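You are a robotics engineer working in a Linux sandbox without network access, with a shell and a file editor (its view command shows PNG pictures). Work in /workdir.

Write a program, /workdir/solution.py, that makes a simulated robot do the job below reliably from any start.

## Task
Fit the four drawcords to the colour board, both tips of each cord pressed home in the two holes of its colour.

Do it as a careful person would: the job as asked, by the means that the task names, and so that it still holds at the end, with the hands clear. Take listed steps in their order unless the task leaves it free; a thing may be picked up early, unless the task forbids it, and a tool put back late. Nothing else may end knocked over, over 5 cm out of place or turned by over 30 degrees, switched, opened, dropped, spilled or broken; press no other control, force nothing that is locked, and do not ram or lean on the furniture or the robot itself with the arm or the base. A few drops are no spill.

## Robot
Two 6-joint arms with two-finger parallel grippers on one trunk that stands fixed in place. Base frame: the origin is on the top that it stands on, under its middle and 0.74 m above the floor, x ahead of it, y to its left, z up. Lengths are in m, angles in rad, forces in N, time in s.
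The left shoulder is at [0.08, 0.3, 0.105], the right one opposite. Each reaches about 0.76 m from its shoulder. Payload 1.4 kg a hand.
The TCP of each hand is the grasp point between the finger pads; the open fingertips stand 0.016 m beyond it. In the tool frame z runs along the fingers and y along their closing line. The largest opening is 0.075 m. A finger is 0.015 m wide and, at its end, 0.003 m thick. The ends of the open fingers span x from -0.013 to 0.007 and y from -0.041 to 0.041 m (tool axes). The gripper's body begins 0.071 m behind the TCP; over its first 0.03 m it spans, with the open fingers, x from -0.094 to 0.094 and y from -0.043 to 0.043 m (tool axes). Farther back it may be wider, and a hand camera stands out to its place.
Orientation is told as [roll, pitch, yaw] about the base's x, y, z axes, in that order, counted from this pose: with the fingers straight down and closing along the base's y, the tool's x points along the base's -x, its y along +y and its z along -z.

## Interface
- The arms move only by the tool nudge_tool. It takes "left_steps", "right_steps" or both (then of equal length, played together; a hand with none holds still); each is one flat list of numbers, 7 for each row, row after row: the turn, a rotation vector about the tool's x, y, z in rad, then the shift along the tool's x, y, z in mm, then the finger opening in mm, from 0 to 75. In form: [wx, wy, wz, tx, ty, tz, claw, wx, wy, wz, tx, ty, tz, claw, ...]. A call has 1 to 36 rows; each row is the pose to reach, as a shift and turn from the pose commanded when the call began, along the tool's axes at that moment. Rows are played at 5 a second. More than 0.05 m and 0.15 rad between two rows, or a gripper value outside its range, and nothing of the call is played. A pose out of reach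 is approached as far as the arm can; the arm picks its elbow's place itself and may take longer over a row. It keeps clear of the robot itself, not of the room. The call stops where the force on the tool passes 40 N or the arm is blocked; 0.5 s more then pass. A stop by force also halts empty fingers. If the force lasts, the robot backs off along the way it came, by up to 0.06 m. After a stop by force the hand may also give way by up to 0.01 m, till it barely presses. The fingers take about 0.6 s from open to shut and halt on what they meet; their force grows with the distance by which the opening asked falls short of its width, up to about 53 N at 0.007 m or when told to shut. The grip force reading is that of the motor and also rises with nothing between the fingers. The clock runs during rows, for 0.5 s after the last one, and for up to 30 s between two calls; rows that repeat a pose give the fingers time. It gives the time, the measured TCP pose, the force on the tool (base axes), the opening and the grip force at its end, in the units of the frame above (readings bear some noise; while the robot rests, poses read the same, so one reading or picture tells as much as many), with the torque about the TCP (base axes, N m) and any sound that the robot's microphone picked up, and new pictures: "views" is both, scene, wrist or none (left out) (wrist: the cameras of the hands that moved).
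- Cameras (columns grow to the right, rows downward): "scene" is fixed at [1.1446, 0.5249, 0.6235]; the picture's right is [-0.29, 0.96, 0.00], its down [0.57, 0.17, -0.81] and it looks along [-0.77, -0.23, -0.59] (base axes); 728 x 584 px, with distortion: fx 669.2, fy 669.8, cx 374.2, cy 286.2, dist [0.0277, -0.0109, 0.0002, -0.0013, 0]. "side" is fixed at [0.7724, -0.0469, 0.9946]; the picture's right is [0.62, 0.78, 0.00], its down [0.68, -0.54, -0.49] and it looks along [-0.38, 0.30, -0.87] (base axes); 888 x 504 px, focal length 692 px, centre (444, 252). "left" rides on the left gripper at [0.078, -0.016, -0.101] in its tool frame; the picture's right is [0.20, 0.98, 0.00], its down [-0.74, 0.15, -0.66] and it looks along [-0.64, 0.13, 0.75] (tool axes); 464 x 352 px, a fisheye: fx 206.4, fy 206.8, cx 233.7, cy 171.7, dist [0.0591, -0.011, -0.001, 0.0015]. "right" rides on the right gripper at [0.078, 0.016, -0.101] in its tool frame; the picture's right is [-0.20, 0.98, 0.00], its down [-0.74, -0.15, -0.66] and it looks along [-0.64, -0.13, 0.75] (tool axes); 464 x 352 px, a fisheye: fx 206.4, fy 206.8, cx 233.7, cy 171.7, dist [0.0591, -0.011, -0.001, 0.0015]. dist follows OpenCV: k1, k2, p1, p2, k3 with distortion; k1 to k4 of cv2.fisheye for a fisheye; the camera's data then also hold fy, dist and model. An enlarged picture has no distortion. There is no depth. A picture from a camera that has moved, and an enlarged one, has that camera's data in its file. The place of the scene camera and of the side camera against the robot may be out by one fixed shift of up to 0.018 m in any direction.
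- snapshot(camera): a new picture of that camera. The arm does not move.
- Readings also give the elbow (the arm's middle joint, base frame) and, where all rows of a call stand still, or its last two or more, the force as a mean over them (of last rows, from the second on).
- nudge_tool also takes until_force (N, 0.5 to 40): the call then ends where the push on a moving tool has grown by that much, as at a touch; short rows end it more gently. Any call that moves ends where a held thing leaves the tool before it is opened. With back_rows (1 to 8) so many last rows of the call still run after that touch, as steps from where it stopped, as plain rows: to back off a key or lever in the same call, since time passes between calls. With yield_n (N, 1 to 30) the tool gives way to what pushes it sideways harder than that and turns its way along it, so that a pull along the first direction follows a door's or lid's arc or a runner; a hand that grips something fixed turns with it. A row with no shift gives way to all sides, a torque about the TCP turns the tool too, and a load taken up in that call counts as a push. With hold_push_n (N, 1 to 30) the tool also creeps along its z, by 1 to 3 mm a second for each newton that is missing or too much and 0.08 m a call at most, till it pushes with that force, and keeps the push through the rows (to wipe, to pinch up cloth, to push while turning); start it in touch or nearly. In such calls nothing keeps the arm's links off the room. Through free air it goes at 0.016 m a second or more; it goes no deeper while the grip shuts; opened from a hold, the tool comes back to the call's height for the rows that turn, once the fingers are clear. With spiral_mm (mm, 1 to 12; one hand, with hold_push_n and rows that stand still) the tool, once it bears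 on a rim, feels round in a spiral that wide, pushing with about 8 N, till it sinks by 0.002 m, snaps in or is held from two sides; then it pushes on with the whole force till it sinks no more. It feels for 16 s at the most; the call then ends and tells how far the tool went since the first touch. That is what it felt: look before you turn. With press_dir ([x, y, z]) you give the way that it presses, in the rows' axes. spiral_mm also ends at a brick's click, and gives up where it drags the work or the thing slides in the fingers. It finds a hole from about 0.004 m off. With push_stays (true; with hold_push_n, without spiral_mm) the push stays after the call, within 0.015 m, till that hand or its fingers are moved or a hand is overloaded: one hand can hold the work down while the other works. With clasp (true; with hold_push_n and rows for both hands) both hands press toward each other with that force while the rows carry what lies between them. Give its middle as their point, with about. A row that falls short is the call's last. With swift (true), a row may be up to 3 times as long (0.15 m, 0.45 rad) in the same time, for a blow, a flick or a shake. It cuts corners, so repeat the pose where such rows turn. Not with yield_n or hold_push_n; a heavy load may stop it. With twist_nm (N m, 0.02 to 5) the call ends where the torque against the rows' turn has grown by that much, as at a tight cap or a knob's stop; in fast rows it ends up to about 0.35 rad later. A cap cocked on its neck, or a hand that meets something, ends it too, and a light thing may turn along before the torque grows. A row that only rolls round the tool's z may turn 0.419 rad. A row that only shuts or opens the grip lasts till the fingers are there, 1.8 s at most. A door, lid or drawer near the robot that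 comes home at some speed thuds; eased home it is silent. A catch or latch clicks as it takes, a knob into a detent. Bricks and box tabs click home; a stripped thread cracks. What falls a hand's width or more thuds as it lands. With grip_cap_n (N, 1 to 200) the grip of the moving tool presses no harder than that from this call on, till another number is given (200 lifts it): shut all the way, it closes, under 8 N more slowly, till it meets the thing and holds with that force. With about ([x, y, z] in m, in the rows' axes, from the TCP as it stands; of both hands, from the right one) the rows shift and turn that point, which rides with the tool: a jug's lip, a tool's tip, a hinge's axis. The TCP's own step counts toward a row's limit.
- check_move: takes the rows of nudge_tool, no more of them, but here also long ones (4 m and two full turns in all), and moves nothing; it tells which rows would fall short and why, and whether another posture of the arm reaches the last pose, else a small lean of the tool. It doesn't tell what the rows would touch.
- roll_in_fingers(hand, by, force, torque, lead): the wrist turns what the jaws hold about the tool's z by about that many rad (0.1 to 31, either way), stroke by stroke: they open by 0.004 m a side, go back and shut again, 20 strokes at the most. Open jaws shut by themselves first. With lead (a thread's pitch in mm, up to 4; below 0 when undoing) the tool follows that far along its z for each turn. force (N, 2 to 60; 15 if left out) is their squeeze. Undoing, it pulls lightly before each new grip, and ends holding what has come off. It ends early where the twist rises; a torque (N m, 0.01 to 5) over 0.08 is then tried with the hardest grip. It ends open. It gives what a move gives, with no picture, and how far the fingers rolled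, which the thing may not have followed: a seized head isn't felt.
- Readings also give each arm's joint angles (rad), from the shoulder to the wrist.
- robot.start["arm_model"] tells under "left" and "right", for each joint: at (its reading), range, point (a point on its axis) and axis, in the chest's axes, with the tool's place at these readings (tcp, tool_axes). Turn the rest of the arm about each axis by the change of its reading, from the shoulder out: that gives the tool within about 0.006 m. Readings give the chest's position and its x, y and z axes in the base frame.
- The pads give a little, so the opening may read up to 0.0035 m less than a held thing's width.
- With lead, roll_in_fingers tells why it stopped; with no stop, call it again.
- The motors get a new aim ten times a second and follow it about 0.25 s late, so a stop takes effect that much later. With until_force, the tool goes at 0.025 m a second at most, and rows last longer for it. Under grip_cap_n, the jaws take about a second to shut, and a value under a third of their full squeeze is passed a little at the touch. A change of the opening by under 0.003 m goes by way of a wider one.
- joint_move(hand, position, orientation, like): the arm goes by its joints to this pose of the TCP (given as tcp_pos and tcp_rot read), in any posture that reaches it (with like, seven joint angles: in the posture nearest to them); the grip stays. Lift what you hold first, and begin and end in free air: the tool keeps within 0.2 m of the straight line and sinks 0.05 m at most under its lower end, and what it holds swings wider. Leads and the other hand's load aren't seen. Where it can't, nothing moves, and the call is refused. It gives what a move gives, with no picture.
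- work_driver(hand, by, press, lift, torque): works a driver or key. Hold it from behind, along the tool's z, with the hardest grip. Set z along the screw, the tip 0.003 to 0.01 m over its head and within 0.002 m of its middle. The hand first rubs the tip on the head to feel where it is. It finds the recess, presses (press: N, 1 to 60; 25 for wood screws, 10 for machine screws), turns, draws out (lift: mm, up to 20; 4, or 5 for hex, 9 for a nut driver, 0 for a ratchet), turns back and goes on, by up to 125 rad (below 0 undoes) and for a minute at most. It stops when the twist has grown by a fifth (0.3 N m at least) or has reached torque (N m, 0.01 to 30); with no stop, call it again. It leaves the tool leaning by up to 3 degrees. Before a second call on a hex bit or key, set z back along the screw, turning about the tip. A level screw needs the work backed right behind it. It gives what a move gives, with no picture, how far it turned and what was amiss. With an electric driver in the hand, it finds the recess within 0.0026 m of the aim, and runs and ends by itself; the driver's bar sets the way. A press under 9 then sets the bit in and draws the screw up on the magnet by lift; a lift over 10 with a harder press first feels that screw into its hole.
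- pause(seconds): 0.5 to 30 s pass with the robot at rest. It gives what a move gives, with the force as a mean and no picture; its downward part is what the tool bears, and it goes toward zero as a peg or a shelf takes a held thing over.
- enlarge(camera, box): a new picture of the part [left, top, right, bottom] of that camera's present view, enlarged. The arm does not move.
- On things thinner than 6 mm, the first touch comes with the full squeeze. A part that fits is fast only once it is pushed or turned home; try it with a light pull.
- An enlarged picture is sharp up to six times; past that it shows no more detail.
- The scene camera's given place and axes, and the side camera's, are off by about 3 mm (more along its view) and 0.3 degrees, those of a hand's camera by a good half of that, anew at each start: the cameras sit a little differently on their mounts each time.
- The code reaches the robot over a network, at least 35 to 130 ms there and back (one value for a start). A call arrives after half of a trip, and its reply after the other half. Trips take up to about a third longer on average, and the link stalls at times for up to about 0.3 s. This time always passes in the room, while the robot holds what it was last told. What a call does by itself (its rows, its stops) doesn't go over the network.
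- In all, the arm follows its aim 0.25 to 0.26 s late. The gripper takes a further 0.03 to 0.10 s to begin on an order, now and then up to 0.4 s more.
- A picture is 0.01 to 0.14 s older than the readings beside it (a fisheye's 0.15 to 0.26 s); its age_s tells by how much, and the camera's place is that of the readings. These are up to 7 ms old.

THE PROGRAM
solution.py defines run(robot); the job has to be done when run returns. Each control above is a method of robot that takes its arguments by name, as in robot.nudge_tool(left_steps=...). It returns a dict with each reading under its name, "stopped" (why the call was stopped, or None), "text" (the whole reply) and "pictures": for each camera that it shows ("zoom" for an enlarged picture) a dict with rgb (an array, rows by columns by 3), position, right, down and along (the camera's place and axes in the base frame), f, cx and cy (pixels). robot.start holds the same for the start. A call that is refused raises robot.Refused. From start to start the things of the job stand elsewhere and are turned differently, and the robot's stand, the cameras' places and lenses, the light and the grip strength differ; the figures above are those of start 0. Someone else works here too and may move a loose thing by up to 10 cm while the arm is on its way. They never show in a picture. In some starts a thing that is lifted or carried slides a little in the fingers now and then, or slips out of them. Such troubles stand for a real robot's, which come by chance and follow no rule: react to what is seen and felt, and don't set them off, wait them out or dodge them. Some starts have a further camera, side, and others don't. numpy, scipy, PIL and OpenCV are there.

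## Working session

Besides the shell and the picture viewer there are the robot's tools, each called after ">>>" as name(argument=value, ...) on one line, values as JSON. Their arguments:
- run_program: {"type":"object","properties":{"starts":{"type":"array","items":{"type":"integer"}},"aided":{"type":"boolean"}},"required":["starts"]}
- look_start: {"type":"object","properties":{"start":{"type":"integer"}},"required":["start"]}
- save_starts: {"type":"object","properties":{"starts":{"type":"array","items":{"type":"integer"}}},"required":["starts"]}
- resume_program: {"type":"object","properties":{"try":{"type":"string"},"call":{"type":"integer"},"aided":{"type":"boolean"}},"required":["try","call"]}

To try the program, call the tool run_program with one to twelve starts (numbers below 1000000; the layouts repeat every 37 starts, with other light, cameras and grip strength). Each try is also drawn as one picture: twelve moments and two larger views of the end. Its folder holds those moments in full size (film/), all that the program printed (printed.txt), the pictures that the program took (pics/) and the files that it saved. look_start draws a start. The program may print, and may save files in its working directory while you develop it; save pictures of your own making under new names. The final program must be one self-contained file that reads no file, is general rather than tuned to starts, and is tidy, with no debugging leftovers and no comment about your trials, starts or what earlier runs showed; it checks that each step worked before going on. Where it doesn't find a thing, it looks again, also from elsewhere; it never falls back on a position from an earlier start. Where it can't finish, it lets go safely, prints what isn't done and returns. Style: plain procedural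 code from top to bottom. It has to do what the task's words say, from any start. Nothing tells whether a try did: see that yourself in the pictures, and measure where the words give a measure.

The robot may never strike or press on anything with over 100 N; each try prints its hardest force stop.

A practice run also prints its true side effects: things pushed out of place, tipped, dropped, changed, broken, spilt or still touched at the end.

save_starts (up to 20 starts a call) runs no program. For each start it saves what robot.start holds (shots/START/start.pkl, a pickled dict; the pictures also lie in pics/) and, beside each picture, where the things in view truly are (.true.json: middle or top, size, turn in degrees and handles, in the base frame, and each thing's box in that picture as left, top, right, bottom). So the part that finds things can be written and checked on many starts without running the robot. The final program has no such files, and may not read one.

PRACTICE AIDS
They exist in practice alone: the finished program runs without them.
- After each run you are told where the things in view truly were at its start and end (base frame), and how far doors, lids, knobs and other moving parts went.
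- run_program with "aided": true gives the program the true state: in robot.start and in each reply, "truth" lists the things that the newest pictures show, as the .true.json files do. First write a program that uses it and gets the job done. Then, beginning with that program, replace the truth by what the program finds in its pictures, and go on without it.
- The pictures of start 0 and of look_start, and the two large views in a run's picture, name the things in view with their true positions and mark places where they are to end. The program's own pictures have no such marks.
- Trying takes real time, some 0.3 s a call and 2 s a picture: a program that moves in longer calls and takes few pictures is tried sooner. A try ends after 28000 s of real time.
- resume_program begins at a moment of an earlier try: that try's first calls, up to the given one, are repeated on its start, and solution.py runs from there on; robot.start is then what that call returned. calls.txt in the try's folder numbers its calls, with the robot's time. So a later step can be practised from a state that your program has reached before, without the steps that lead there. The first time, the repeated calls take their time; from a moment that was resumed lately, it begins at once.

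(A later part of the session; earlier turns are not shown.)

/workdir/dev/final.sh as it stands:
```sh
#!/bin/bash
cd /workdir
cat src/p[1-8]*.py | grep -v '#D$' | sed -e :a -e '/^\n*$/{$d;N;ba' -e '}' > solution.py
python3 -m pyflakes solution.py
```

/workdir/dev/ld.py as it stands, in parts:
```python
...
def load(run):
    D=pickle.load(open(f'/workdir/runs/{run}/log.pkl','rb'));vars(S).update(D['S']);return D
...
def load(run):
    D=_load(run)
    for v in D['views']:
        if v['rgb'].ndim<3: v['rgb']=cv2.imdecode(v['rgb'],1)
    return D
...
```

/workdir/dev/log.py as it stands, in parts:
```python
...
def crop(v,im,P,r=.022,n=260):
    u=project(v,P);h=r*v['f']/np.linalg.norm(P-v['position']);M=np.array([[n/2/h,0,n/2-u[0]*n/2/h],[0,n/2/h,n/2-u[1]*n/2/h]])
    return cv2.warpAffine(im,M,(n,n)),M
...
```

```bash
cd /workdir; ls; wc -l solution.py; head -60 solution.py; ls runs | tail -15
```

```text
dev
pics
runs
shots
solution.py
src
src_022
src_023
src_024
src_025
src_031
src_034
src_038
src_old
start0
viz
1842 solution.py
"""Fit four drawcords to the colour board with the left arm.

Places are given in the board's frame: origin on the table under the board's middle, x along the
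row of colours, z up. Lengths are in m, angles in rad unless a name says otherwise.
"""
from functools import lru_cache
from types import SimpleNamespace

import cv2
import numpy as np
from scipy.ndimage import map_coordinates, maximum_filter
from scipy.optimize import least_squares
from scipy.spatial import ConvexHull, cKDTree
from scipy.spatial.transform import Rotation

UP = np.array([0., 0., 1.])
DEG = np.pi / 180

# The board: holes 2k and 2k + 1 belong to colour k.
COLOURS = ['green', 'red', 'blue', 'orange']
BOARD_HALF = np.array([.104, .079])
BOARD_TOP = .022
HOLES = np.array([[x, y, BOARD_TOP] for x in (-.075, -.025, .025, .075) for y in (-.045, .045)])
RING = .013

# A cord's tip, measured from its middle along its axis toward the pin.
PIN_END = .016
SHOULDER = .007
PROFILE = np.array([[SHOULDER, .0061], [-.008, .0063], [-.013, .0053], [-.016, .0036]])
BODY_MIDDLE = -.004
TIP_RADIUS, CORD_RADIUS = .006, .002
CORD_LENGTH = .265
# A seated tip that is seen to stand higher than this is not yet home.
PROUD = .0015
# How far from its seated tip a cord's other tip is laid to wait, and the height from which a held cord hangs free.
LANE, HANGING = .21, .23

# The chart of the table, and the height taken for anything else that stands on it.
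MAP_HALF, MAP_STEP, TALL = .6, .003, .13

# The arm: how far each joint trails its command (rad), and its stiffness (N m/rad).
JOINTS = [0, 1, 3, 4, 5, 6]
LAG = np.array([.0045, .012, .010, .012, .009, .010])
STIFFNESS = np.array([80., 80., 80., 20., 10., 10.])
# Left unused at each end of a joint's range, to stay over the table and out of the stretched postures.
RANGE_INSET = np.array([[1.85, -1.85], [.95, -.02], [.56, -.5], [.02, -.02], [.25, -.25], [.02, -.02]])

# A finger's outline in tool x and z, with its thickness there.
FINGER = np.array([[10, -55, 24], [9, -25, 13], [8, -8, 6], [7, 5, 4], [7, 16, 3], [-5, 16, 3], [-13, 8, 4], [-26, -4, 7],
                   [-40, -17, 10], [-60, -32, 14], [-75, -41, 16], [-88, -48, 18]]) / 1000
# The box round the hand in which distances to it are tabled.
HAND_BOX, HAND_STEP = np.array([[-.14, -.1, -.27], [.14, .1, .05]]), .003
PAD = np.array([.001, 0, .010])
# Finger openings: round a lying tip, round anything else, and on a cord, which a full squeeze would crush.
OPEN, WIDE, PINCH = .024, .032, .002
# How far the hand gives when the pin is pressed lightly on the board.
GIVE = .0015

S = SimpleNamespace()

034_start187
034_start188
034_start204
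034_start217
035_start182
036_start172
037_start172
038_start172
038_start181
038_start182
038_start190
038_start194
038_start196
038_start200
038_start202
```

```bash
cd /workdir; cp solution.py /tmp/sol_before.py; bash dev/final.sh; cmp solution.py /tmp/sol_before.py && echo same; python -c "import ast;ast.parse(open('solution.py').read())"; cp solution.py dev/final_038.py
```

```text
same
python3.13: No module named pyflakes
```

>>> run_program(starts=[1000,1001,1002,1003,1004,1005,1006,1007,1008,1009])

```text
start 1000: the program ran to its end; ended at 821 s after 550 calls; force stops 0; side effects: none; picture: runs/039_start1000/film.png
truly, at the start (base frame, m): green drawcord middle [0.618, 0.343, 0.003]; green cord tip middle [0.667, 0.273, 0.006], turned 48.0 degrees; green cord tip middle [0.691, 0.308, 0.006], turned 48.0 degrees; red drawcord middle [0.241, 0.139, 0.003]; red cord tip middle [0.302, 0.083, 0.006], turned 62.0 degrees; red cord tip middle [0.322, 0.12, 0.006], turned 62.0 degrees; blue drawcord middle [0.608, 0.443, 0.003]; blue cord tip middle [0.683, 0.405, 0.006], turned 78.0 degrees; blue cord tip middle [0.692, 0.446, 0.006], turned 78.0 degrees; orange drawcord middle [0.463, 0.211, 0.003]; orange cord tip middle [0.5, 0.182, 0.006], turned 20.0 degrees; orange cord tip middle [0.539, 0.197, 0.006], turned 21.0 degrees; mailer right front ear middle [0.107, -0.21, 0.002], turned to -0.0 degrees (shut 90.0, open 0.0); label middle [0.168, 0.023, 0.075], turned 45.0 degrees; label feeder middle [0.141, 0.05, 0.038], turned 45.0 degrees; mailer right inner wall middle [0.098, -0.1, 0.002], turned to 0.0 degrees (shut 90.0, open 0.0)
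truly, at the end (base frame, m): green drawcord middle [0.369, 0.292, 0.101]; green cord tip middle [0.352, 0.32, 0.029], turned -25.0 degrees; green cord tip middle [0.416, 0.257, 0.029], turned 88.0 degrees; red drawcord middle [0.399, 0.322, 0.099]; red cord tip middle [0.388, 0.355, 0.029], turned -26.0 degrees; red cord tip middle [0.451, 0.292, 0.029], turned 101.0 degrees; blue drawcord middle [0.457, 0.362, 0.1]; blue cord tip middle [0.487, 0.327, 0.029], turned -48.0 degrees; blue cord tip middle [0.423, 0.391, 0.029], turned -15.0 degrees; orange drawcord middle [0.512, 0.421, 0.079]; orange cord tip middle [0.458, 0.426, 0.029], turned -1.0 degrees; orange cord tip middle [0.522, 0.362, 0.029], turned -150.0 degrees; mailer right front ear middle [0.107, -0.21, 0.002], turned to -0.0 degrees (shut 90.0, open 0.0); label middle [0.168, 0.023, 0.075], turned 45.0 degrees; label feeder middle [0.141, 0.05, 0.038], turned 45.0 degrees; mailer right inner wall middle [0.098, -0.1, 0.002], turned to 0.0 degrees (shut 90.0, open 0.0)
truly, parts that move: mailer right front ear turns from 90 (shut) to 0 (open) degrees: -0 at the start, -0 to -0 on the way, -0 at the end; mailer right inner wall turns from 90 (shut) to 0 (open) degrees: 0 at the start, 0 to 0 on the way, 0 at the end; mailer right wall top turns from 90 (shut) to 0 (open) degrees: 0 at the start, 0 to 0 on the way, 0 at the end; mailer front wall turns from 90 (shut) to 0 (open) degrees: 0 at the start, 0 to 0 on the way, 0 at the end
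Done: all four cords are fitted.

start 1001: the program ran to its end; ended at 754 s after 545 calls; force stops 0; side effects: none; picture: runs/039_start1001/film.png
truly, at the start (base frame, m): green drawcord middle [0.515, 0.487, 0.003]; green cord tip middle [0.573, 0.427, 0.006], turned 59.0 degrees; green cord tip middle [0.595, 0.463, 0.006], turned 59.0 degrees; red drawcord middle [0.305, 0.107, 0.003]; red cord tip middle [0.351, 0.037, 0.006], turned 49.0 degrees; red cord tip middle [0.379, 0.069, 0.006], turned 48.0 degrees; blue drawcord middle [0.635, 0.483, 0.003]; blue cord tip middle [0.705, 0.438, 0.006], turned 73.0 degrees; blue cord tip middle [0.718, 0.478, 0.006], turned 73.0 degrees; orange drawcord middle [0.375, 0.182, 0.003]; orange cord tip middle [0.452, 0.151, 0.006], turned 83.0 degrees; orange cord tip middle [0.457, 0.193, 0.006], turned 83.0 degrees; stock carton middle [0.272, 0.675, 0.06], turned 41.0 degrees; mailer right front ear middle [0.107, -0.21, 0.002], turned to -0.0 degrees (shut 90.0, open 0.0); mailer right inner wall middle [0.098, -0.1, 0.002], turned to 0.0 degrees (shut 90.0, open 0.0); mailer right wall top middle [0.076, -0.122, 0.002], turned to 0.0 degrees (shut 90.0, open 0.0)
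truly, at the end (base frame, m): green drawcord middle [0.372, 0.293, 0.103]; green cord tip middle [0.352, 0.32, 0.029], turned -25.0 degrees; green cord tip middle [0.416, 0.256, 0.029], turned 97.0 degrees; red drawcord middle [0.422, 0.328, 0.099]; red cord tip middle [0.451, 0.291, 0.029], turned -65.0 degrees; red cord tip middle [0.388, 0.355, 0.029], turned -24.0 degrees; blue drawcord middle [0.436, 0.358, 0.101]; blue cord tip middle [0.423, 0.391, 0.029], turned -15.0 degrees; blue cord tip middle [0.486, 0.326, 0.029], turned 105.0 degrees; orange drawcord middle [0.478, 0.389, 0.084]; orange cord tip middle [0.458, 0.426, 0.029], turned -11.0 degrees; orange cord tip middle [0.522, 0.362, 0.029], turned 96.0 degrees; mailer right front ear middle [0.107, -0.21, 0.002], turned to -0.0 degrees (shut 90.0, open 0.0); label middle [0.168, 0.023, 0.075], turned 45.0 degrees; mailer right inner wall middle [0.098, -0.1, 0.002], turned to 0.0 degrees (shut 90.0, open 0.0); label feeder middle [0.141, 0.05, 0.038], turned 45.0 degrees
truly, parts that move: mailer right front ear turns from 90 (shut) to 0 (open) degrees: -0 at the start, -0 to -0 on the way, -0 at the end; mailer right inner wall turns from 90 (shut) to 0 (open) degrees: 0 at the start, 0 to 0 on the way, 0 at the end; mailer right wall top turns from 90 (shut) to 0 (open) degrees: 0 at the start, 0 to 0 on the way, 0 at the end; mailer front wall turns from 90 (shut) to 0 (open) degrees: 0 at the start, 0 to 0 on the way, 0 at the end
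Done: all four cords are fitted.

start 1002: the program ran to its end; ended at 829 s after 540 calls; force stops 0; side effects: none; picture: runs/039_start1002/film.png
truly, at the start (base frame, m): green drawcord middle [0.586, 0.329, 0.003]; green cord tip middle [0.613, 0.251, 0.006], turned 70.0 degrees; green cord tip middle [0.627, 0.29, 0.006], turned 70.0 degrees; red drawcord middle [0.251, 0.115, 0.003]; red cord tip middle [0.302, 0.048, 0.006], turned 52.0 degrees; red cord tip middle [0.328, 0.082, 0.006], turned 52.0 degrees; blue drawcord middle [0.643, 0.47, 0.003]; blue cord tip middle [0.654, 0.387, 0.006], turned 22.0 degrees; blue cord tip middle [0.693, 0.403, 0.006], turned 22.0 degrees; orange drawcord middle [0.421, 0.182, 0.003]; orange cord tip middle [0.465, 0.116, 0.006], turned 39.0 degrees; orange cord tip middle [0.498, 0.142, 0.006], turned 39.0 degrees; mailer right front ear middle [0.107, -0.21, 0.002], turned to -0.0 degrees (shut 90.0, open 0.0); label middle [0.168, 0.023, 0.075], turned 45.0 degrees; label feeder middle [0.141, 0.05, 0.038], turned 45.0 degrees; mailer right inner wall middle [0.098, -0.1, 0.002], turned to 0.0 degrees (shut 90.0, open 0.0)
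truly, at the end (base frame, m): green drawcord middle [0.364, 0.265, 0.077]; green cord tip middle [0.352, 0.32, 0.029], turned -21.0 degrees; green cord tip middle [0.416, 0.256, 0.029], turned 131.0 degrees; red drawcord middle [0.416, 0.311, 0.096]; red cord tip middle [0.451, 0.292, 0.029], turned 83.0 degrees; red cord tip middle [0.388, 0.355, 0.03], turned -25.0 degrees; blue drawcord middle [0.442, 0.363, 0.104]; blue cord tip middle [0.423, 0.391, 0.029], turned -20.0 degrees; blue cord tip middle [0.487, 0.327, 0.029], turned 114.0 degrees; orange drawcord middle [0.481, 0.407, 0.105]; orange cord tip middle [0.458, 0.426, 0.029], turned -10.0 degrees; orange cord tip middle [0.522, 0.362, 0.029], turned -20.0 degrees; mailer right front ear middle [0.107, -0.21, 0.002], turned to -0.0 degrees (shut 90.0, open 0.0); label middle [0.168, 0.023, 0.075], turned 45.0 degrees; mailer right inner wall middle [0.098, -0.1, 0.002], turned to 0.0 degrees (shut 90.0, open 0.0); label feeder middle [0.141, 0.05, 0.038], turned 45.0 degrees
truly, parts that move: mailer right front ear turns from 90 (shut) to 0 (open) degrees: -0 at the start, -0 to -0 on the way, -0 at the end; mailer right inner wall turns from 90 (shut) to 0 (open) degrees: 0 at the start, 0 to 0 on the way, 0 at the end; mailer right wall top turns from 90 (shut) to 0 (open) degrees: 0 at the start, 0 to 0 on the way, 0 at the end; mailer front wall turns from 90 (shut) to 0 (open) degrees: 0 at the start, 0 to 0 on the way, 0 at the end
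Done: all four cords are fitted.

start 1003: the program ran to its end; ended at 998 s after 657 calls; force stops 0; side effects: none; picture: runs/039_start1003/film.png
truly, at the start (base frame, m): green drawcord middle [0.587, 0.45, 0.003]; green cord tip middle [0.606, 0.368, 0.006], turned 25.0 degrees; green cord tip middle [0.637, 0.384, 0.006], turned 24.0 degrees; red drawcord middle [0.297, 0.125, 0.007]; red cord tip middle [0.309, 0.043, 0.006], turned 23.0 degrees; red cord tip middle [0.348, 0.06, 0.006], turned 23.0 degrees; blue drawcord middle [0.672, 0.501, 0.003]; blue cord tip middle [0.685, 0.421, 0.006], turned 27.0 degrees; blue cord tip middle [0.728, 0.435, 0.006], turned 27.0 degrees; orange drawcord middle [0.222, 0.194, 0.003]; orange cord tip middle [0.276, 0.13, 0.006], turned 55.0 degrees; orange cord tip middle [0.3, 0.164, 0.006], turned 55.0 degrees; stock carton middle [0.272, 0.675, 0.06], turned 41.0 degrees; mailer right front ear middle [0.107, -0.21, 0.002], turned to -0.0 degrees (shut 90.0, open 0.0); mailer right inner wall middle [0.098, -0.1, 0.002], turned to 0.0 degrees (shut 90.0, open 0.0); mailer right wall top middle [0.076, -0.122, 0.002], turned to 0.0 degrees (shut 90.0, open 0.0)
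truly, at the end (base frame, m): green drawcord middle [0.373, 0.294, 0.104]; green cord tip middle [0.352, 0.32, 0.029], turned -25.0 degrees; green cord tip middle [0.416, 0.256, 0.029], turned 98.0 degrees; red drawcord middle [0.421, 0.311, 0.091]; red cord tip middle [0.451, 0.292, 0.029], turned 94.0 degrees; red cord tip middle [0.387, 0.355, 0.029], turned -25.0 degrees; blue drawcord middle [0.456, 0.351, 0.091]; blue cord tip middle [0.487, 0.327, 0.03], turned 114.0 degrees; blue cord tip middle [0.423, 0.391, 0.029], turned -15.0 degrees; orange drawcord middle [0.484, 0.401, 0.108]; orange cord tip middle [0.522, 0.363, 0.029], turned 76.0 degrees; orange cord tip middle [0.458, 0.426, 0.029], turned -145.0 degrees; mailer right front ear middle [0.107, -0.21, 0.002], turned to -0.0 degrees (shut 90.0, open 0.0); label middle [0.168, 0.023, 0.075], turned 45.0 degrees; label feeder middle [0.141, 0.05, 0.038], turned 45.0 degrees; mailer right inner wall middle [0.098, -0.1, 0.002], turned to 0.0 degrees (shut 90.0, open 0.0)
truly, parts that move: mailer right front ear turns from 90 (shut) to 0 (open) degrees: -0 at the start, -0 to -0 on the way, -0 at the end; mailer right inner wall turns from 90 (shut) to 0 (open) degrees: 0 at the start, 0 to 0 on the way, 0 at the end; mailer right wall top turns from 90 (shut) to 0 (open) degrees: 0 at the start, 0 to 0 on the way, 0 at the end; mailer front wall turns from 90 (shut) to 0 (open) degrees: 0 at the start, 0 to 0 on the way, 0 at the end
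Done: all four cords are fitted.

start 1004: the program ran to its end; ended at 770 s after 532 calls; force stops 0; side effects: none; picture: runs/039_start1004/film.png
truly, at the start (base frame, m): green drawcord middle [0.478, 0.518, 0.003]; green cord tip middle [0.547, 0.47, 0.006], turned 69.0 degrees; green cord tip middle [0.561, 0.509, 0.006], turned 69.0 degrees; red drawcord middle [0.351, 0.093, 0.003]; red cord tip middle [0.363, 0.01, 0.006], turned 23.0 degrees; red cord tip middle [0.402, 0.026, 0.006], turned 23.0 degrees; blue drawcord middle [0.73, 0.461, 0.003]; blue cord tip middle [0.748, 0.379, 0.006], turned 27.0 degrees; blue cord tip middle [0.786, 0.398, 0.006], turned 27.0 degrees; orange drawcord middle [0.296, 0.181, 0.003]; orange cord tip middle [0.346, 0.114, 0.006], turned 52.0 degrees; orange cord tip middle [0.372, 0.146, 0.006], turned 52.0 degrees; mailer right front ear middle [0.107, -0.21, 0.002], turned to -0.0 degrees (shut 90.0, open 0.0); label middle [0.168, 0.023, 0.075], turned 45.0 degrees; label feeder middle [0.141, 0.05, 0.038], turned 45.0 degrees; mailer right inner wall middle [0.098, -0.1, 0.002], turned to 0.0 degrees (shut 90.0, open 0.0)
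truly, at the end (base frame, m): green drawcord middle [0.377, 0.295, 0.105]; green cord tip middle [0.352, 0.32, 0.029], turned -20.0 degrees; green cord tip middle [0.416, 0.256, 0.029], turned 106.0 degrees; red drawcord middle [0.412, 0.33, 0.104]; red cord tip middle [0.387, 0.355, 0.029], turned -30.0 degrees; red cord tip middle [0.451, 0.291, 0.029], turned 109.0 degrees; blue drawcord middle [0.454, 0.37, 0.107]; blue cord tip middle [0.423, 0.391, 0.029], turned -20.0 degrees; blue cord tip middle [0.486, 0.327, 0.029], turned -157.0 degrees; orange drawcord middle [0.477, 0.389, 0.097]; orange cord tip middle [0.522, 0.362, 0.029], turned -18.0 degrees; orange cord tip middle [0.459, 0.426, 0.029], turned -127.0 degrees; mailer right front ear middle [0.107, -0.21, 0.002], turned to -0.0 degrees (shut 90.0, open 0.0); label middle [0.168, 0.023, 0.075], turned 45.0 degrees; label feeder middle [0.141, 0.05, 0.038], turned 45.0 degrees; mailer right inner wall middle [0.098, -0.1, 0.002], turned to 0.0 degrees (shut 90.0, open 0.0)
truly, parts that move: mailer right front ear turns from 90 (shut) to 0 (open) degrees: -0 at the start, -0 to -0 on the way, -0 at the end; mailer right inner wall turns from 90 (shut) to 0 (open) degrees: 0 at the start, 0 to 0 on the way, 0 at the end; mailer right wall top turns from 90 (shut) to 0 (open) degrees: 0 at the start, 0 to 0 on the way, 0 at the end; mailer front wall turns from 90 (shut) to 0 (open) degrees: 0 at the start, 0 to 0 on the way, 0 at the end
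Done: all four cords are fitted.

start 1005: the program ran to its end; ended at 844 s after 542 calls; force stops 0; side effects: none; picture: runs/039_start1005/film.png
truly, at the start (base frame, m): green drawcord middle [0.581, 0.354, 0.003]; green cord tip middle [0.576, 0.266, 0.006], turned 31.0 degrees; green cord tip middle [0.612, 0.288, 0.006], turned 31.0 degrees; red drawcord middle [0.285, 0.193, 0.003]; red cord tip middle [0.28, 0.109, 0.006], turned 12.0 degrees; red cord tip middle [0.321, 0.118, 0.006], turned 12.0 degrees; blue drawcord middle [0.665, 0.517, 0.003]; blue cord tip middle [0.694, 0.439, 0.006], turned 35.0 degrees; blue cord tip middle [0.729, 0.463, 0.006], turned 35.0 degrees; orange drawcord middle [0.411, 0.255, 0.03]; orange cord tip middle [0.436, 0.185, 0.006], turned 36.0 degrees; orange cord tip middle [0.471, 0.209, 0.006], turned 34.0 degrees; mailer right front ear middle [0.107, -0.21, 0.002], turned to -0.0 degrees (shut 90.0, open 0.0); label middle [0.168, 0.023, 0.075], turned 45.0 degrees; label feeder middle [0.141, 0.05, 0.038], turned 45.0 degrees; mailer right inner wall middle [0.098, -0.1, 0.002], turned to 0.0 degrees (shut 90.0, open 0.0)
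truly, at the end (base frame, m): green drawcord middle [0.365, 0.271, 0.092]; green cord tip middle [0.352, 0.32, 0.029], turned -27.0 degrees; green cord tip middle [0.416, 0.256, 0.029], turned 125.0 degrees; red drawcord middle [0.417, 0.313, 0.096]; red cord tip middle [0.451, 0.292, 0.029], turned 78.0 degrees; red cord tip middle [0.388, 0.355, 0.029], turned -25.0 degrees; blue drawcord middle [0.434, 0.357, 0.099]; blue cord tip middle [0.423, 0.391, 0.029], turned -15.0 degrees; blue cord tip middle [0.487, 0.327, 0.029], turned 110.0 degrees; orange drawcord middle [0.481, 0.412, 0.1]; orange cord tip middle [0.522, 0.363, 0.029], turned -8.0 degrees; orange cord tip middle [0.458, 0.426, 0.029], turned -165.0 degrees; mailer right front ear middle [0.107, -0.21, 0.002], turned to -0.0 degrees (shut 90.0, open 0.0); label middle [0.168, 0.023, 0.075], turned 45.0 degrees; mailer right inner wall middle [0.098, -0.1, 0.002], turned to 0.0 degrees (shut 90.0, open 0.0); label feeder middle [0.141, 0.05, 0.038], turned 45.0 degrees
truly, parts that move: mailer right front ear turns from 90 (shut) to 0 (open) degrees: -0 at the start, -0 to -0 on the way, -0 at the end; mailer right inner wall turns from 90 (shut) to 0 (open) degrees: 0 at the start, 0 to 0 on the way, 0 at the end; mailer right wall top turns from 90 (shut) to 0 (open) degrees: 0 at the start, 0 to 0 on the way, 0 at the end; mailer front wall turns from 90 (shut) to 0 (open) degrees: 0 at the start, 0 to 0 on the way, 0 at the end
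Done: all four cords are fitted.

start 1006: the program ran to its end; ended at 750 s after 499 calls; force stops 0; side effects: none; picture: runs/039_start1006/film.png
truly, at the start (base frame, m): green drawcord middle [0.479, 0.493, 0.003]; green cord tip middle [0.545, 0.442, 0.006], turned 67.0 degrees; green cord tip middle [0.562, 0.481, 0.006], turned 67.0 degrees; red drawcord middle [0.396, 0.133, 0.003]; red cord tip middle [0.411, 0.051, 0.006], turned 25.0 degrees; red cord tip middle [0.449, 0.069, 0.006], turned 25.0 degrees; blue drawcord middle [0.53, 0.57, 0.003]; blue cord tip middle [0.597, 0.52, 0.006], turned 68.0 degrees; blue cord tip middle [0.613, 0.559, 0.006], turned 68.0 degrees; orange drawcord middle [0.372, 0.203, 0.004]; orange cord tip middle [0.44, 0.163, 0.006], turned 65.0 degrees; orange cord tip middle [0.458, 0.201, 0.006], turned 65.0 degrees; stock carton middle [0.272, 0.675, 0.06], turned 41.0 degrees; mailer right front ear middle [0.107, -0.21, 0.002], turned to -0.0 degrees (shut 90.0, open 0.0); mailer right inner wall middle [0.098, -0.1, 0.002], turned to 0.0 degrees (shut 90.0, open 0.0); mailer right wall top middle [0.076, -0.122, 0.002], turned to 0.0 degrees (shut 90.0, open 0.0)
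truly, at the end (base frame, m): green drawcord middle [0.371, 0.272, 0.097]; green cord tip middle [0.416, 0.256, 0.029], turned 62.0 degrees; green cord tip middle [0.352, 0.32, 0.029], turned -26.0 degrees; red drawcord middle [0.422, 0.328, 0.098]; red cord tip middle [0.451, 0.291, 0.029], turned -66.0 degrees; red cord tip middle [0.388, 0.355, 0.029], turned -25.0 degrees; blue drawcord middle [0.436, 0.359, 0.101]; blue cord tip middle [0.423, 0.391, 0.029], turned -15.0 degrees; blue cord tip middle [0.487, 0.327, 0.03], turned 109.0 degrees; orange drawcord middle [0.483, 0.396, 0.104]; orange cord tip middle [0.458, 0.426, 0.029], turned -10.0 degrees; orange cord tip middle [0.522, 0.362, 0.029], turned 156.0 degrees; mailer right front ear middle [0.107, -0.21, 0.002], turned to -0.0 degrees (shut 90.0, open 0.0); label middle [0.168, 0.023, 0.075], turned 45.0 degrees; label feeder middle [0.141, 0.05, 0.038], turned 45.0 degrees; mailer right inner wall middle [0.098, -0.1, 0.002], turned to 0.0 degrees (shut 90.0, open 0.0)
truly, parts that move: mailer right front ear turns from 90 (shut) to 0 (open) degrees: -0 at the start, -0 to -0 on the way, -0 at the end; mailer right inner wall turns from 90 (shut) to 0 (open) degrees: 0 at the start, 0 to 0 on the way, 0 at the end; mailer right wall top turns from 90 (shut) to 0 (open) degrees: 0 at the start, 0 to 0 on the way, 0 at the end; mailer front wall turns from 90 (shut) to 0 (open) degrees: 0 at the start, 0 to 0 on the way, 0 at the end
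Done: all four cords are fitted.

start 1007: the program ran to its end; ended at 812 s after 538 calls; force stops 0; side effects: none; picture: runs/039_start1007/film.png
truly, at the start (base frame, m): green drawcord middle [0.573, 0.373, 0.003]; green cord tip middle [0.548, 0.292, 0.006], turned 32.0 degrees; green cord tip middle [0.583, 0.314, 0.006], turned 32.0 degrees; red drawcord middle [0.318, 0.145, 0.003]; red cord tip middle [0.311, 0.062, 0.006], turned 10.0 degrees; red cord tip middle [0.353, 0.07, 0.006], turned 10.0 degrees; blue drawcord middle [0.635, 0.51, 0.003]; blue cord tip middle [0.692, 0.449, 0.006], turned 57.0 degrees; blue cord tip middle [0.715, 0.484, 0.006], turned 57.0 degrees; orange drawcord middle [0.42, 0.184, 0.003]; orange cord tip middle [0.495, 0.146, 0.006], turned 77.0 degrees; orange cord tip middle [0.504, 0.187, 0.006], turned 78.0 degrees; stock carton middle [0.272, 0.675, 0.06], turned 41.0 degrees; mailer right front ear middle [0.107, -0.21, 0.002], turned to -0.0 degrees (shut 90.0, open 0.0); mailer right inner wall middle [0.098, -0.1, 0.002], turned to 0.0 degrees (shut 90.0, open 0.0); mailer right wall top middle [0.076, -0.122, 0.002], turned to 0.0 degrees (shut 90.0, open 0.0)
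truly, at the end (base frame, m): green drawcord middle [0.37, 0.265, 0.081]; green cord tip middle [0.352, 0.32, 0.029], turned -25.0 degrees; green cord tip middle [0.416, 0.256, 0.029], turned 126.0 degrees; red drawcord middle [0.42, 0.327, 0.099]; red cord tip middle [0.451, 0.291, 0.029], turned -49.0 degrees; red cord tip middle [0.388, 0.355, 0.03], turned -20.0 degrees; blue drawcord middle [0.453, 0.347, 0.09]; blue cord tip middle [0.487, 0.327, 0.029], turned 94.0 degrees; blue cord tip middle [0.423, 0.391, 0.029], turned -15.0 degrees; orange drawcord middle [0.492, 0.386, 0.091]; orange cord tip middle [0.522, 0.362, 0.029], turned 115.0 degrees; orange cord tip middle [0.458, 0.426, 0.029], turned -10.0 degrees; mailer right front ear middle [0.107, -0.21, 0.002], turned to -0.0 degrees (shut 90.0, open 0.0); label middle [0.168, 0.023, 0.075], turned 45.0 degrees; label feeder middle [0.141, 0.05, 0.038], turned 45.0 degrees; mailer right inner wall middle [0.098, -0.1, 0.002], turned to 0.0 degrees (shut 90.0, open 0.0)
truly, parts that move: mailer right front ear turns from 90 (shut) to 0 (open) degrees: -0 at the start, -0 to -0 on the way, -0 at the end; mailer right inner wall turns from 90 (shut) to 0 (open) degrees: 0 at the start, 0 to 0 on the way, 0 at the end; mailer right wall top turns from 90 (shut) to 0 (open) degrees: 0 at the start, 0 to 0 on the way, 0 at the end; mailer front wall turns from 90 (shut) to 0 (open) degrees: 0 at the start, 0 to 0 on the way, 0 at the end
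Done: all four cords are fitted.

start 1008: the program ran to its end; ended at 1106 s after 741 calls; force stops 0; side effects: none; picture: runs/039_start1008/film.png
truly, at the start (base frame, m): green drawcord middle [0.576, 0.356, 0.003]; green cord tip middle [0.582, 0.271, 0.006], turned 49.0 degrees; green cord tip middle [0.609, 0.303, 0.006], turned 50.0 degrees; red drawcord middle [0.178, 0.212, 0.003]; red cord tip middle [0.21, 0.135, 0.006], turned 37.0 degrees; red cord tip middle [0.244, 0.16, 0.006], turned 37.0 degrees; blue drawcord middle [0.687, 0.491, 0.003]; blue cord tip middle [0.731, 0.42, 0.006], turned 46.0 degrees; blue cord tip middle [0.76, 0.45, 0.006], turned 46.0 degrees; orange drawcord middle [0.381, 0.219, 0.003]; orange cord tip middle [0.424, 0.167, 0.006], turned 27.0 degrees; orange cord tip middle [0.461, 0.186, 0.006], turned 27.0 degrees; stock carton middle [0.272, 0.675, 0.06], turned 41.0 degrees; mailer right front ear middle [0.107, -0.21, 0.002], turned to -0.0 degrees (shut 90.0, open 0.0); mailer right inner wall middle [0.098, -0.1, 0.002], turned to 0.0 degrees (shut 90.0, open 0.0); mailer right wall top middle [0.076, -0.122, 0.002], turned to 0.0 degrees (shut 90.0, open 0.0)
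truly, at the end (base frame, m): green drawcord middle [0.377, 0.28, 0.05]; green cord tip middle [0.416, 0.256, 0.029], turned 61.0 degrees; green cord tip middle [0.352, 0.32, 0.029], turned -20.0 degrees; red drawcord middle [0.408, 0.289, 0.055]; red cord tip middle [0.451, 0.291, 0.029], turned 89.0 degrees; red cord tip middle [0.388, 0.355, 0.029], turned -25.0 degrees; blue drawcord middle [0.44, 0.361, 0.104]; blue cord tip middle [0.423, 0.391, 0.029], turned -15.0 degrees; blue cord tip middle [0.486, 0.327, 0.029], turned 159.0 degrees; orange drawcord middle [0.489, 0.423, 0.097]; orange cord tip middle [0.458, 0.426, 0.029], turned -10.0 degrees; orange cord tip middle [0.522, 0.362, 0.029], turned -108.0 degrees; mailer right front ear middle [0.107, -0.21, 0.002], turned to -0.0 degrees (shut 90.0, open 0.0); label middle [0.168, 0.023, 0.075], turned 45.0 degrees; mailer right inner wall middle [0.098, -0.1, 0.002], turned to 0.0 degrees (shut 90.0, open 0.0); label feeder middle [0.141, 0.05, 0.038], turned 45.0 degrees
truly, parts that move: mailer right front ear turns from 90 (shut) to 0 (open) degrees: -0 at the start, -0 to -0 on the way, -0 at the end; mailer right inner wall turns from 90 (shut) to 0 (open) degrees: 0 at the start, 0 to 0 on the way, 0 at the end; mailer right wall top turns from 90 (shut) to 0 (open) degrees: 0 at the start, 0 to 0 on the way, 0 at the end; mailer front wall turns from 90 (shut) to 0 (open) degrees: 0 at the start, 0 to 0 on the way, 0 at the end; mailer right outer wall turns from 90 (shut) to 0 (open) degrees: -0 at the start, -0 to -0 on the way, -0 at the end
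Done: all four cords are fitted.

start 1009: the program ran to its end; ended at 928 s after 644 calls; force stops 0; side effects: none; picture: runs/039_start1009/film.png
truly, at the start (base frame, m): green drawcord middle [0.562, 0.387, 0.004]; green cord tip middle [0.589, 0.305, 0.006], turned 54.0 degrees; green cord tip middle [0.614, 0.339, 0.006], turned 54.0 degrees; red drawcord middle [0.175, 0.177, 0.003]; red cord tip middle [0.209, 0.1, 0.006], turned 38.0 degrees; red cord tip middle [0.242, 0.126, 0.006], turned 38.0 degrees; blue drawcord middle [0.65, 0.42, 0.003]; blue cord tip middle [0.716, 0.369, 0.006], turned 66.0 degrees; blue cord tip middle [0.733, 0.408, 0.006], turned 66.0 degrees; orange drawcord middle [0.379, 0.207, 0.003]; orange cord tip middle [0.401, 0.138, 0.006], turned 12.0 degrees; orange cord tip middle [0.442, 0.146, 0.006], turned 12.0 degrees; mailer right front ear middle [0.107, -0.21, 0.002], turned to -0.0 degrees (shut 90.0, open 0.0); label middle [0.168, 0.023, 0.075], turned 45.0 degrees; label feeder middle [0.141, 0.05, 0.038], turned 45.0 degrees; mailer right inner wall middle [0.098, -0.1, 0.002], turned to 0.0 degrees (shut 90.0, open 0.0)
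truly, at the end (base frame, m): green drawcord middle [0.357, 0.277, 0.065]; green cord tip middle [0.416, 0.256, 0.029], turned 98.0 degrees; green cord tip middle [0.352, 0.32, 0.029], turned 1.0 degrees; red drawcord middle [0.422, 0.316, 0.097]; red cord tip middle [0.452, 0.292, 0.03], turned 96.0 degrees; red cord tip middle [0.388, 0.355, 0.029], turned -24.0 degrees; blue drawcord middle [0.44, 0.362, 0.104]; blue cord tip middle [0.423, 0.391, 0.03], turned -20.0 degrees; blue cord tip middle [0.486, 0.327, 0.029], turned 118.0 degrees; orange drawcord middle [0.474, 0.383, 0.09]; orange cord tip middle [0.458, 0.426, 0.029], turned -9.0 degrees; orange cord tip middle [0.522, 0.362, 0.029], turned -18.0 degrees; mailer right front ear middle [0.107, -0.21, 0.002], turned to -0.0 degrees (shut 90.0, open 0.0); label middle [0.168, 0.023, 0.075], turned 45.0 degrees; label feeder middle [0.141, 0.05, 0.038], turned 45.0 degrees; mailer right inner wall middle [0.098, -0.1, 0.002], turned to 0.0 degrees (shut 90.0, open 0.0)
truly, parts that move: mailer right front ear turns from 90 (shut) to 0 (open) degrees: -0 at the start, -0 to -0 on the way, -0 at the end; mailer right inner wall turns from 90 (shut) to 0 (open) degrees: 0 at the start, 0 to 0 on the way, 0 at the end; mailer right wall top turns from 90 (shut) to 0 (open) degrees: 0 at the start, 0 to 0 on the way, 0 at the end; mailer front wall turns from 90 (shut) to 0 (open) degrees: 0 at the start, 0 to 0 on the way, 0 at the end
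Done: all four cords are fitted.
```

```bash
cd /workdir; cmp solution.py dev/final_038.py && echo "solution unchanged"; ls runs/039_start1000 runs/039_start1000/film; head -12 runs/039_start1000/calls.txt | cut -c1-260; for d in runs/039_*; do echo "$d: $(cat $d/printed.txt | tr '\n' '|')"; done; cat dev/ev.sh
```

```text
solution unchanged
runs/039_start1000:
calls.txt
film
film.png
pics
printed.txt
solution.py

runs/039_start1000/film:
00_0s.png
01_25s.png
02_61s.png
03_95s.png
04_137s.png
05_207s.png
06_286s.png
07_409s.png
08_538s.png
09_621s.png
10_707s.png
11_821s.png
1 0.1 s snapshot
2 1.5 s nudge_tool
3 3.2 s nudge_tool
4 3.3 s snapshot
5 6.3 s nudge_tool
6 6.4 s snapshot
7 6.6 s snapshot
8 6.8 s enlarge
9 7.0 s snapshot
10 7.3 s enlarge
11 11.3 s nudge_tool
12 11.4 s snapshot
runs/039_start1000: Done: all four cords are fitted.|
runs/039_start1001: Done: all four cords are fitted.|
runs/039_start1002: Done: all four cords are fitted.|
runs/039_start1003: Done: all four cords are fitted.|
runs/039_start1004: Done: all four cords are fitted.|
runs/039_start1005: Done: all four cords are fitted.|
runs/039_start1006: Done: all four cords are fitted.|
runs/039_start1007: Done: all four cords are fitted.|
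runs/039_start1008: Done: all four cords are fitted.|
runs/039_start1009: Done: all four cords are fitted.|
#!/bin/bash
# events of a run
for d in /workdir/runs/$1_start*; do echo "== $(basename $d) takes $(grep -c '\] take' $d/trace.txt)"; grep -h "pop\|thud\|left the\|pressed again\|second 0\|blocked\|out of reach\|True$\|Error\|rough 0" $d/trace.txt | sed 's/stopped in //; s/(left hand): //; s/; the commanded.*//' | cut -c1-110; done
```

View /workdir/runs/039_start1008/film.png

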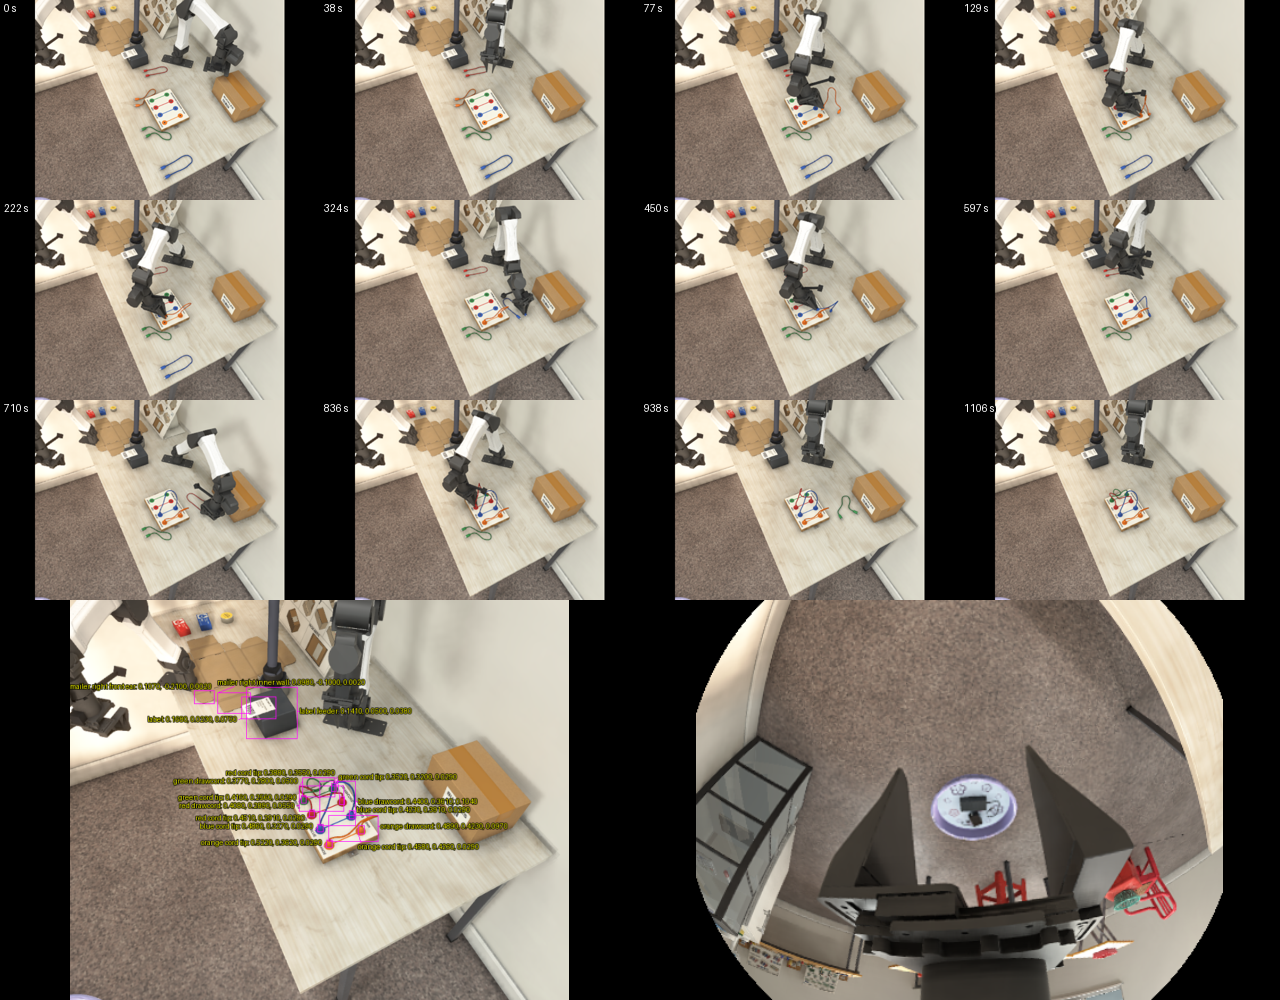

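```bash
cd /workdir; ls runs/039_start1008/pics | grep png | tail -12; python - <<'E'
import glob, json, os
from PIL import Image, ImageDraw
ds = sorted(glob.glob('runs/039_start*'))
W=Image.new('RGB',(5*380,2*380))
import numpy as np
for i,d in enumerate(ds):
    f=sorted(glob.glob(d+'/film/*.png'))[-1]
    im=Image.open(f).convert('RGB')
    js=sorted(glob.glob(d+'/pics/*scene.json'))[0]
    c=json.load(open(js))
    if i==0: print(im.size, {k:c[k] for k in c if k!='rgb'})
    p=np.array([.437,.341,.04])-np.array(c['position'])
    z=p@np.array(c['along']); u=c['cx']+c['f']*(p@np.array(c['right']))/z; v=c['cy']+c['f']*(p@np.array(c['down']))/z
    s=im.size[0]/Image.open(js.replace('.json','.png')).size[0]
    r=.135*c['f']/z*s
    cr=im.crop((int(u*s-r),int(v*s-r),int(u*s+r),int(v*s+r))).resize((380,380),Image.LANCZOS)
    ImageDraw.Draw(cr).text((4,4),d[-4:],fill=(0,0,0))
    W.paste(cr,((i%5)*380,(i//5)*380))
W.save('viz/end039.png')
E
for d in runs/039_*; do echo "$d $(awk '{print $4}' $d/calls.txt | sort | uniq -c | tr '\n' ' ')"; done; awk 'NF>4' runs/039_*/calls.txt | head
```

```text
755_zoom.png
768_left.png
769_zoom.png
770_zoom.png
772_left.png
784_left.png
785_zoom.png
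787_left.png
788_zoom.png
789_zoom.png
792_left.png
793_zoom.png
(640, 400) {'position': [1.0301, -0.3099, 0.6885], 'right': [0.6594, 0.7518, 0.0], 'down': [0.4216, -0.3698, -0.828], 'along': [-0.6224, 0.546, -0.5608], 'f': 731.2, 'cx': 374.2, 'cy': 286.2, 'fy': 731.8, 'dist': [0.0277, -0.0109, 0.0002, -0.0013, 0], 'model': 'radial', 'age_s': 0.113}
runs/039_start1000     141 enlarge     306 nudge_tool     103 snapshot 
runs/039_start1001     162 enlarge     290 nudge_tool      93 snapshot 
runs/039_start1002     139 enlarge     299 nudge_tool     102 snapshot 
runs/039_start1003     184 enlarge       1 joint_move     367 nudge_tool     105 snapshot 
runs/039_start1004     161 enlarge     280 nudge_tool      91 snapshot 
runs/039_start1005     141 enlarge     298 nudge_tool     103 snapshot 
runs/039_start1006     109 enlarge     303 nudge_tool      87 snapshot 
runs/039_start1007     129 enlarge     309 nudge_tool     100 snapshot 
runs/039_start1008     159 enlarge     464 nudge_tool     118 snapshot 
runs/039_start1009     200 enlarge       1 joint_move     336 nudge_tool     107 snapshot 
```

View /workdir/viz/end039.png

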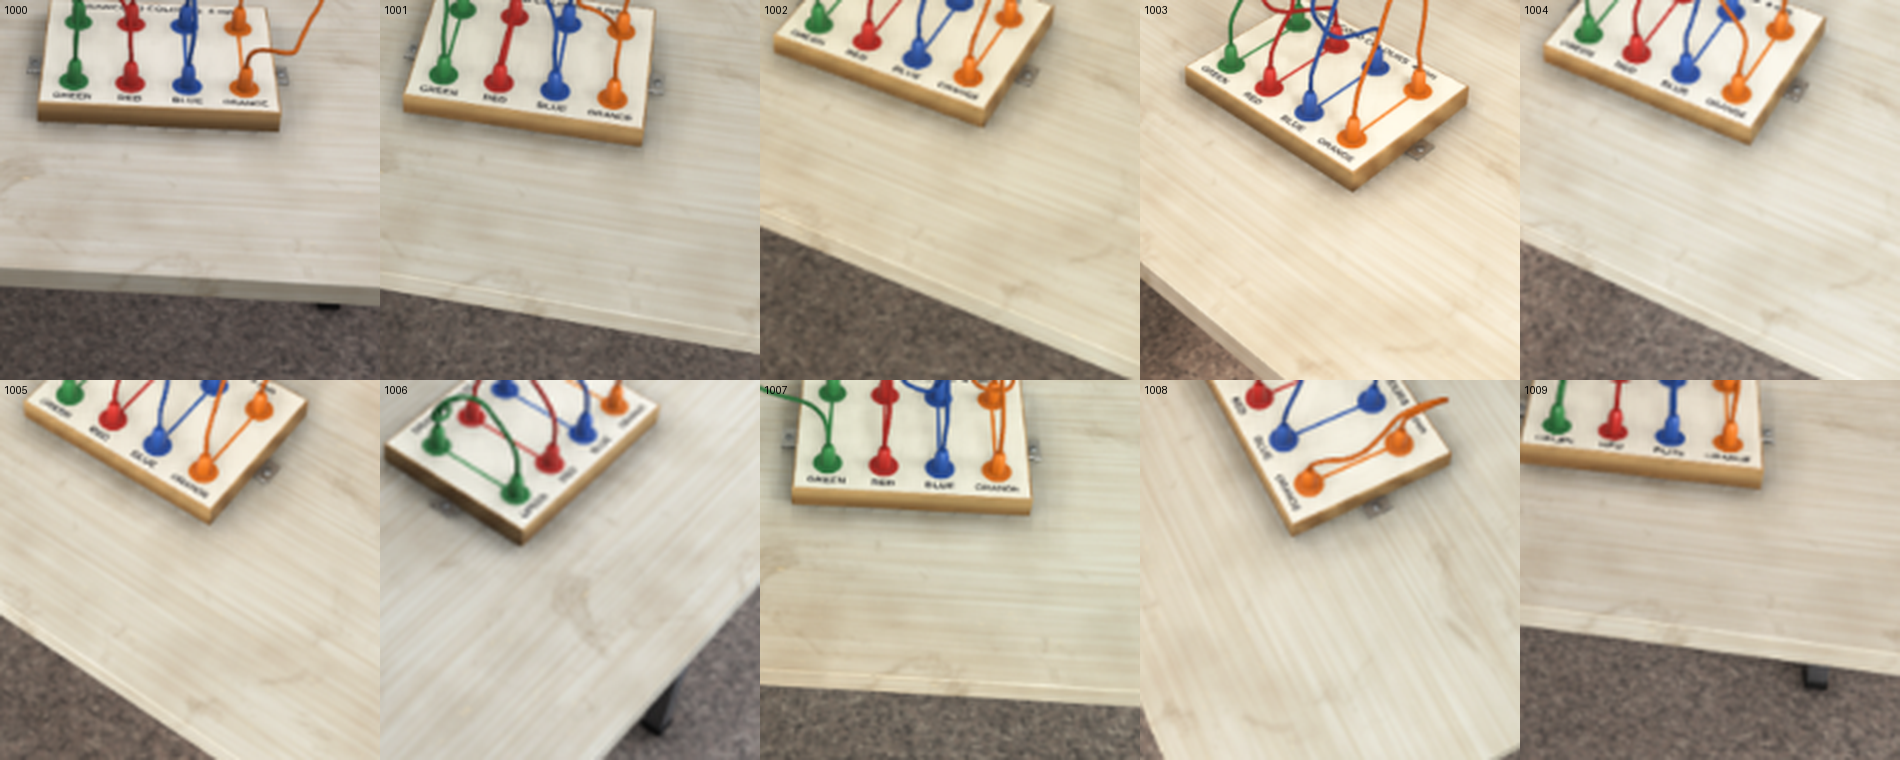

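View /workdir/runs/039_start1008/pics/793_zoom.png

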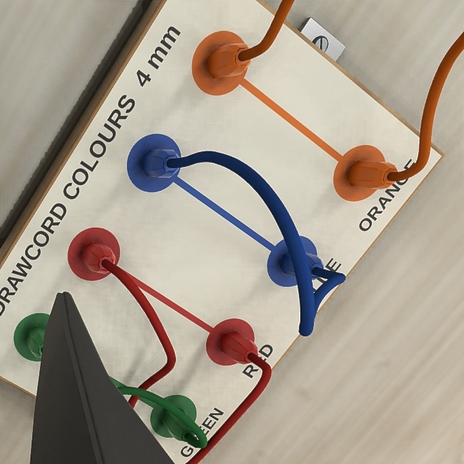

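```bash
cd /workdir; python - <<'E'
import glob, json, os
from PIL import Image, ImageDraw
ds = sorted(glob.glob('runs/039_start*'))
W=Image.new('RGB',(5*380,2*380))
import numpy as np
for i,d in enumerate(ds):
    f=sorted(glob.glob(d+'/film/*.png'))[-1]
    im=Image.open(f).convert('RGB')
    js=sorted(glob.glob(d+'/pics/*scene.json'))[0]
    c=json.load(open(js))
    p=np.array([.437,.341,.05])-np.array(c['position'])
    z=p@np.array(c['along']); u=c['cx']+c['f']*(p@np.array(c['right']))/z; v=c['cy']+c['f']*(p@np.array(c['down']))/z
    w,h=Image.open(js.replace('.json','.png')).size
    s=min(640/w,400/h); ox=(640-w*s)/2; oy=(400-h*s)/2
    r=.135*c['f']/z*s
    cr=im.crop((int(ox+u*s-r),int(oy+v*s-r),int(ox+u*s+r),int(oy+v*s+r))).resize((380,380),Image.LANCZOS)
    ImageDraw.Draw(cr).text((4,4),d[-4:],fill=(0,0,0))
    W.paste(cr,((i%5)*380,(i//5)*380))
W.save('viz/end039b.png')
E
```

```text
(no output)
```

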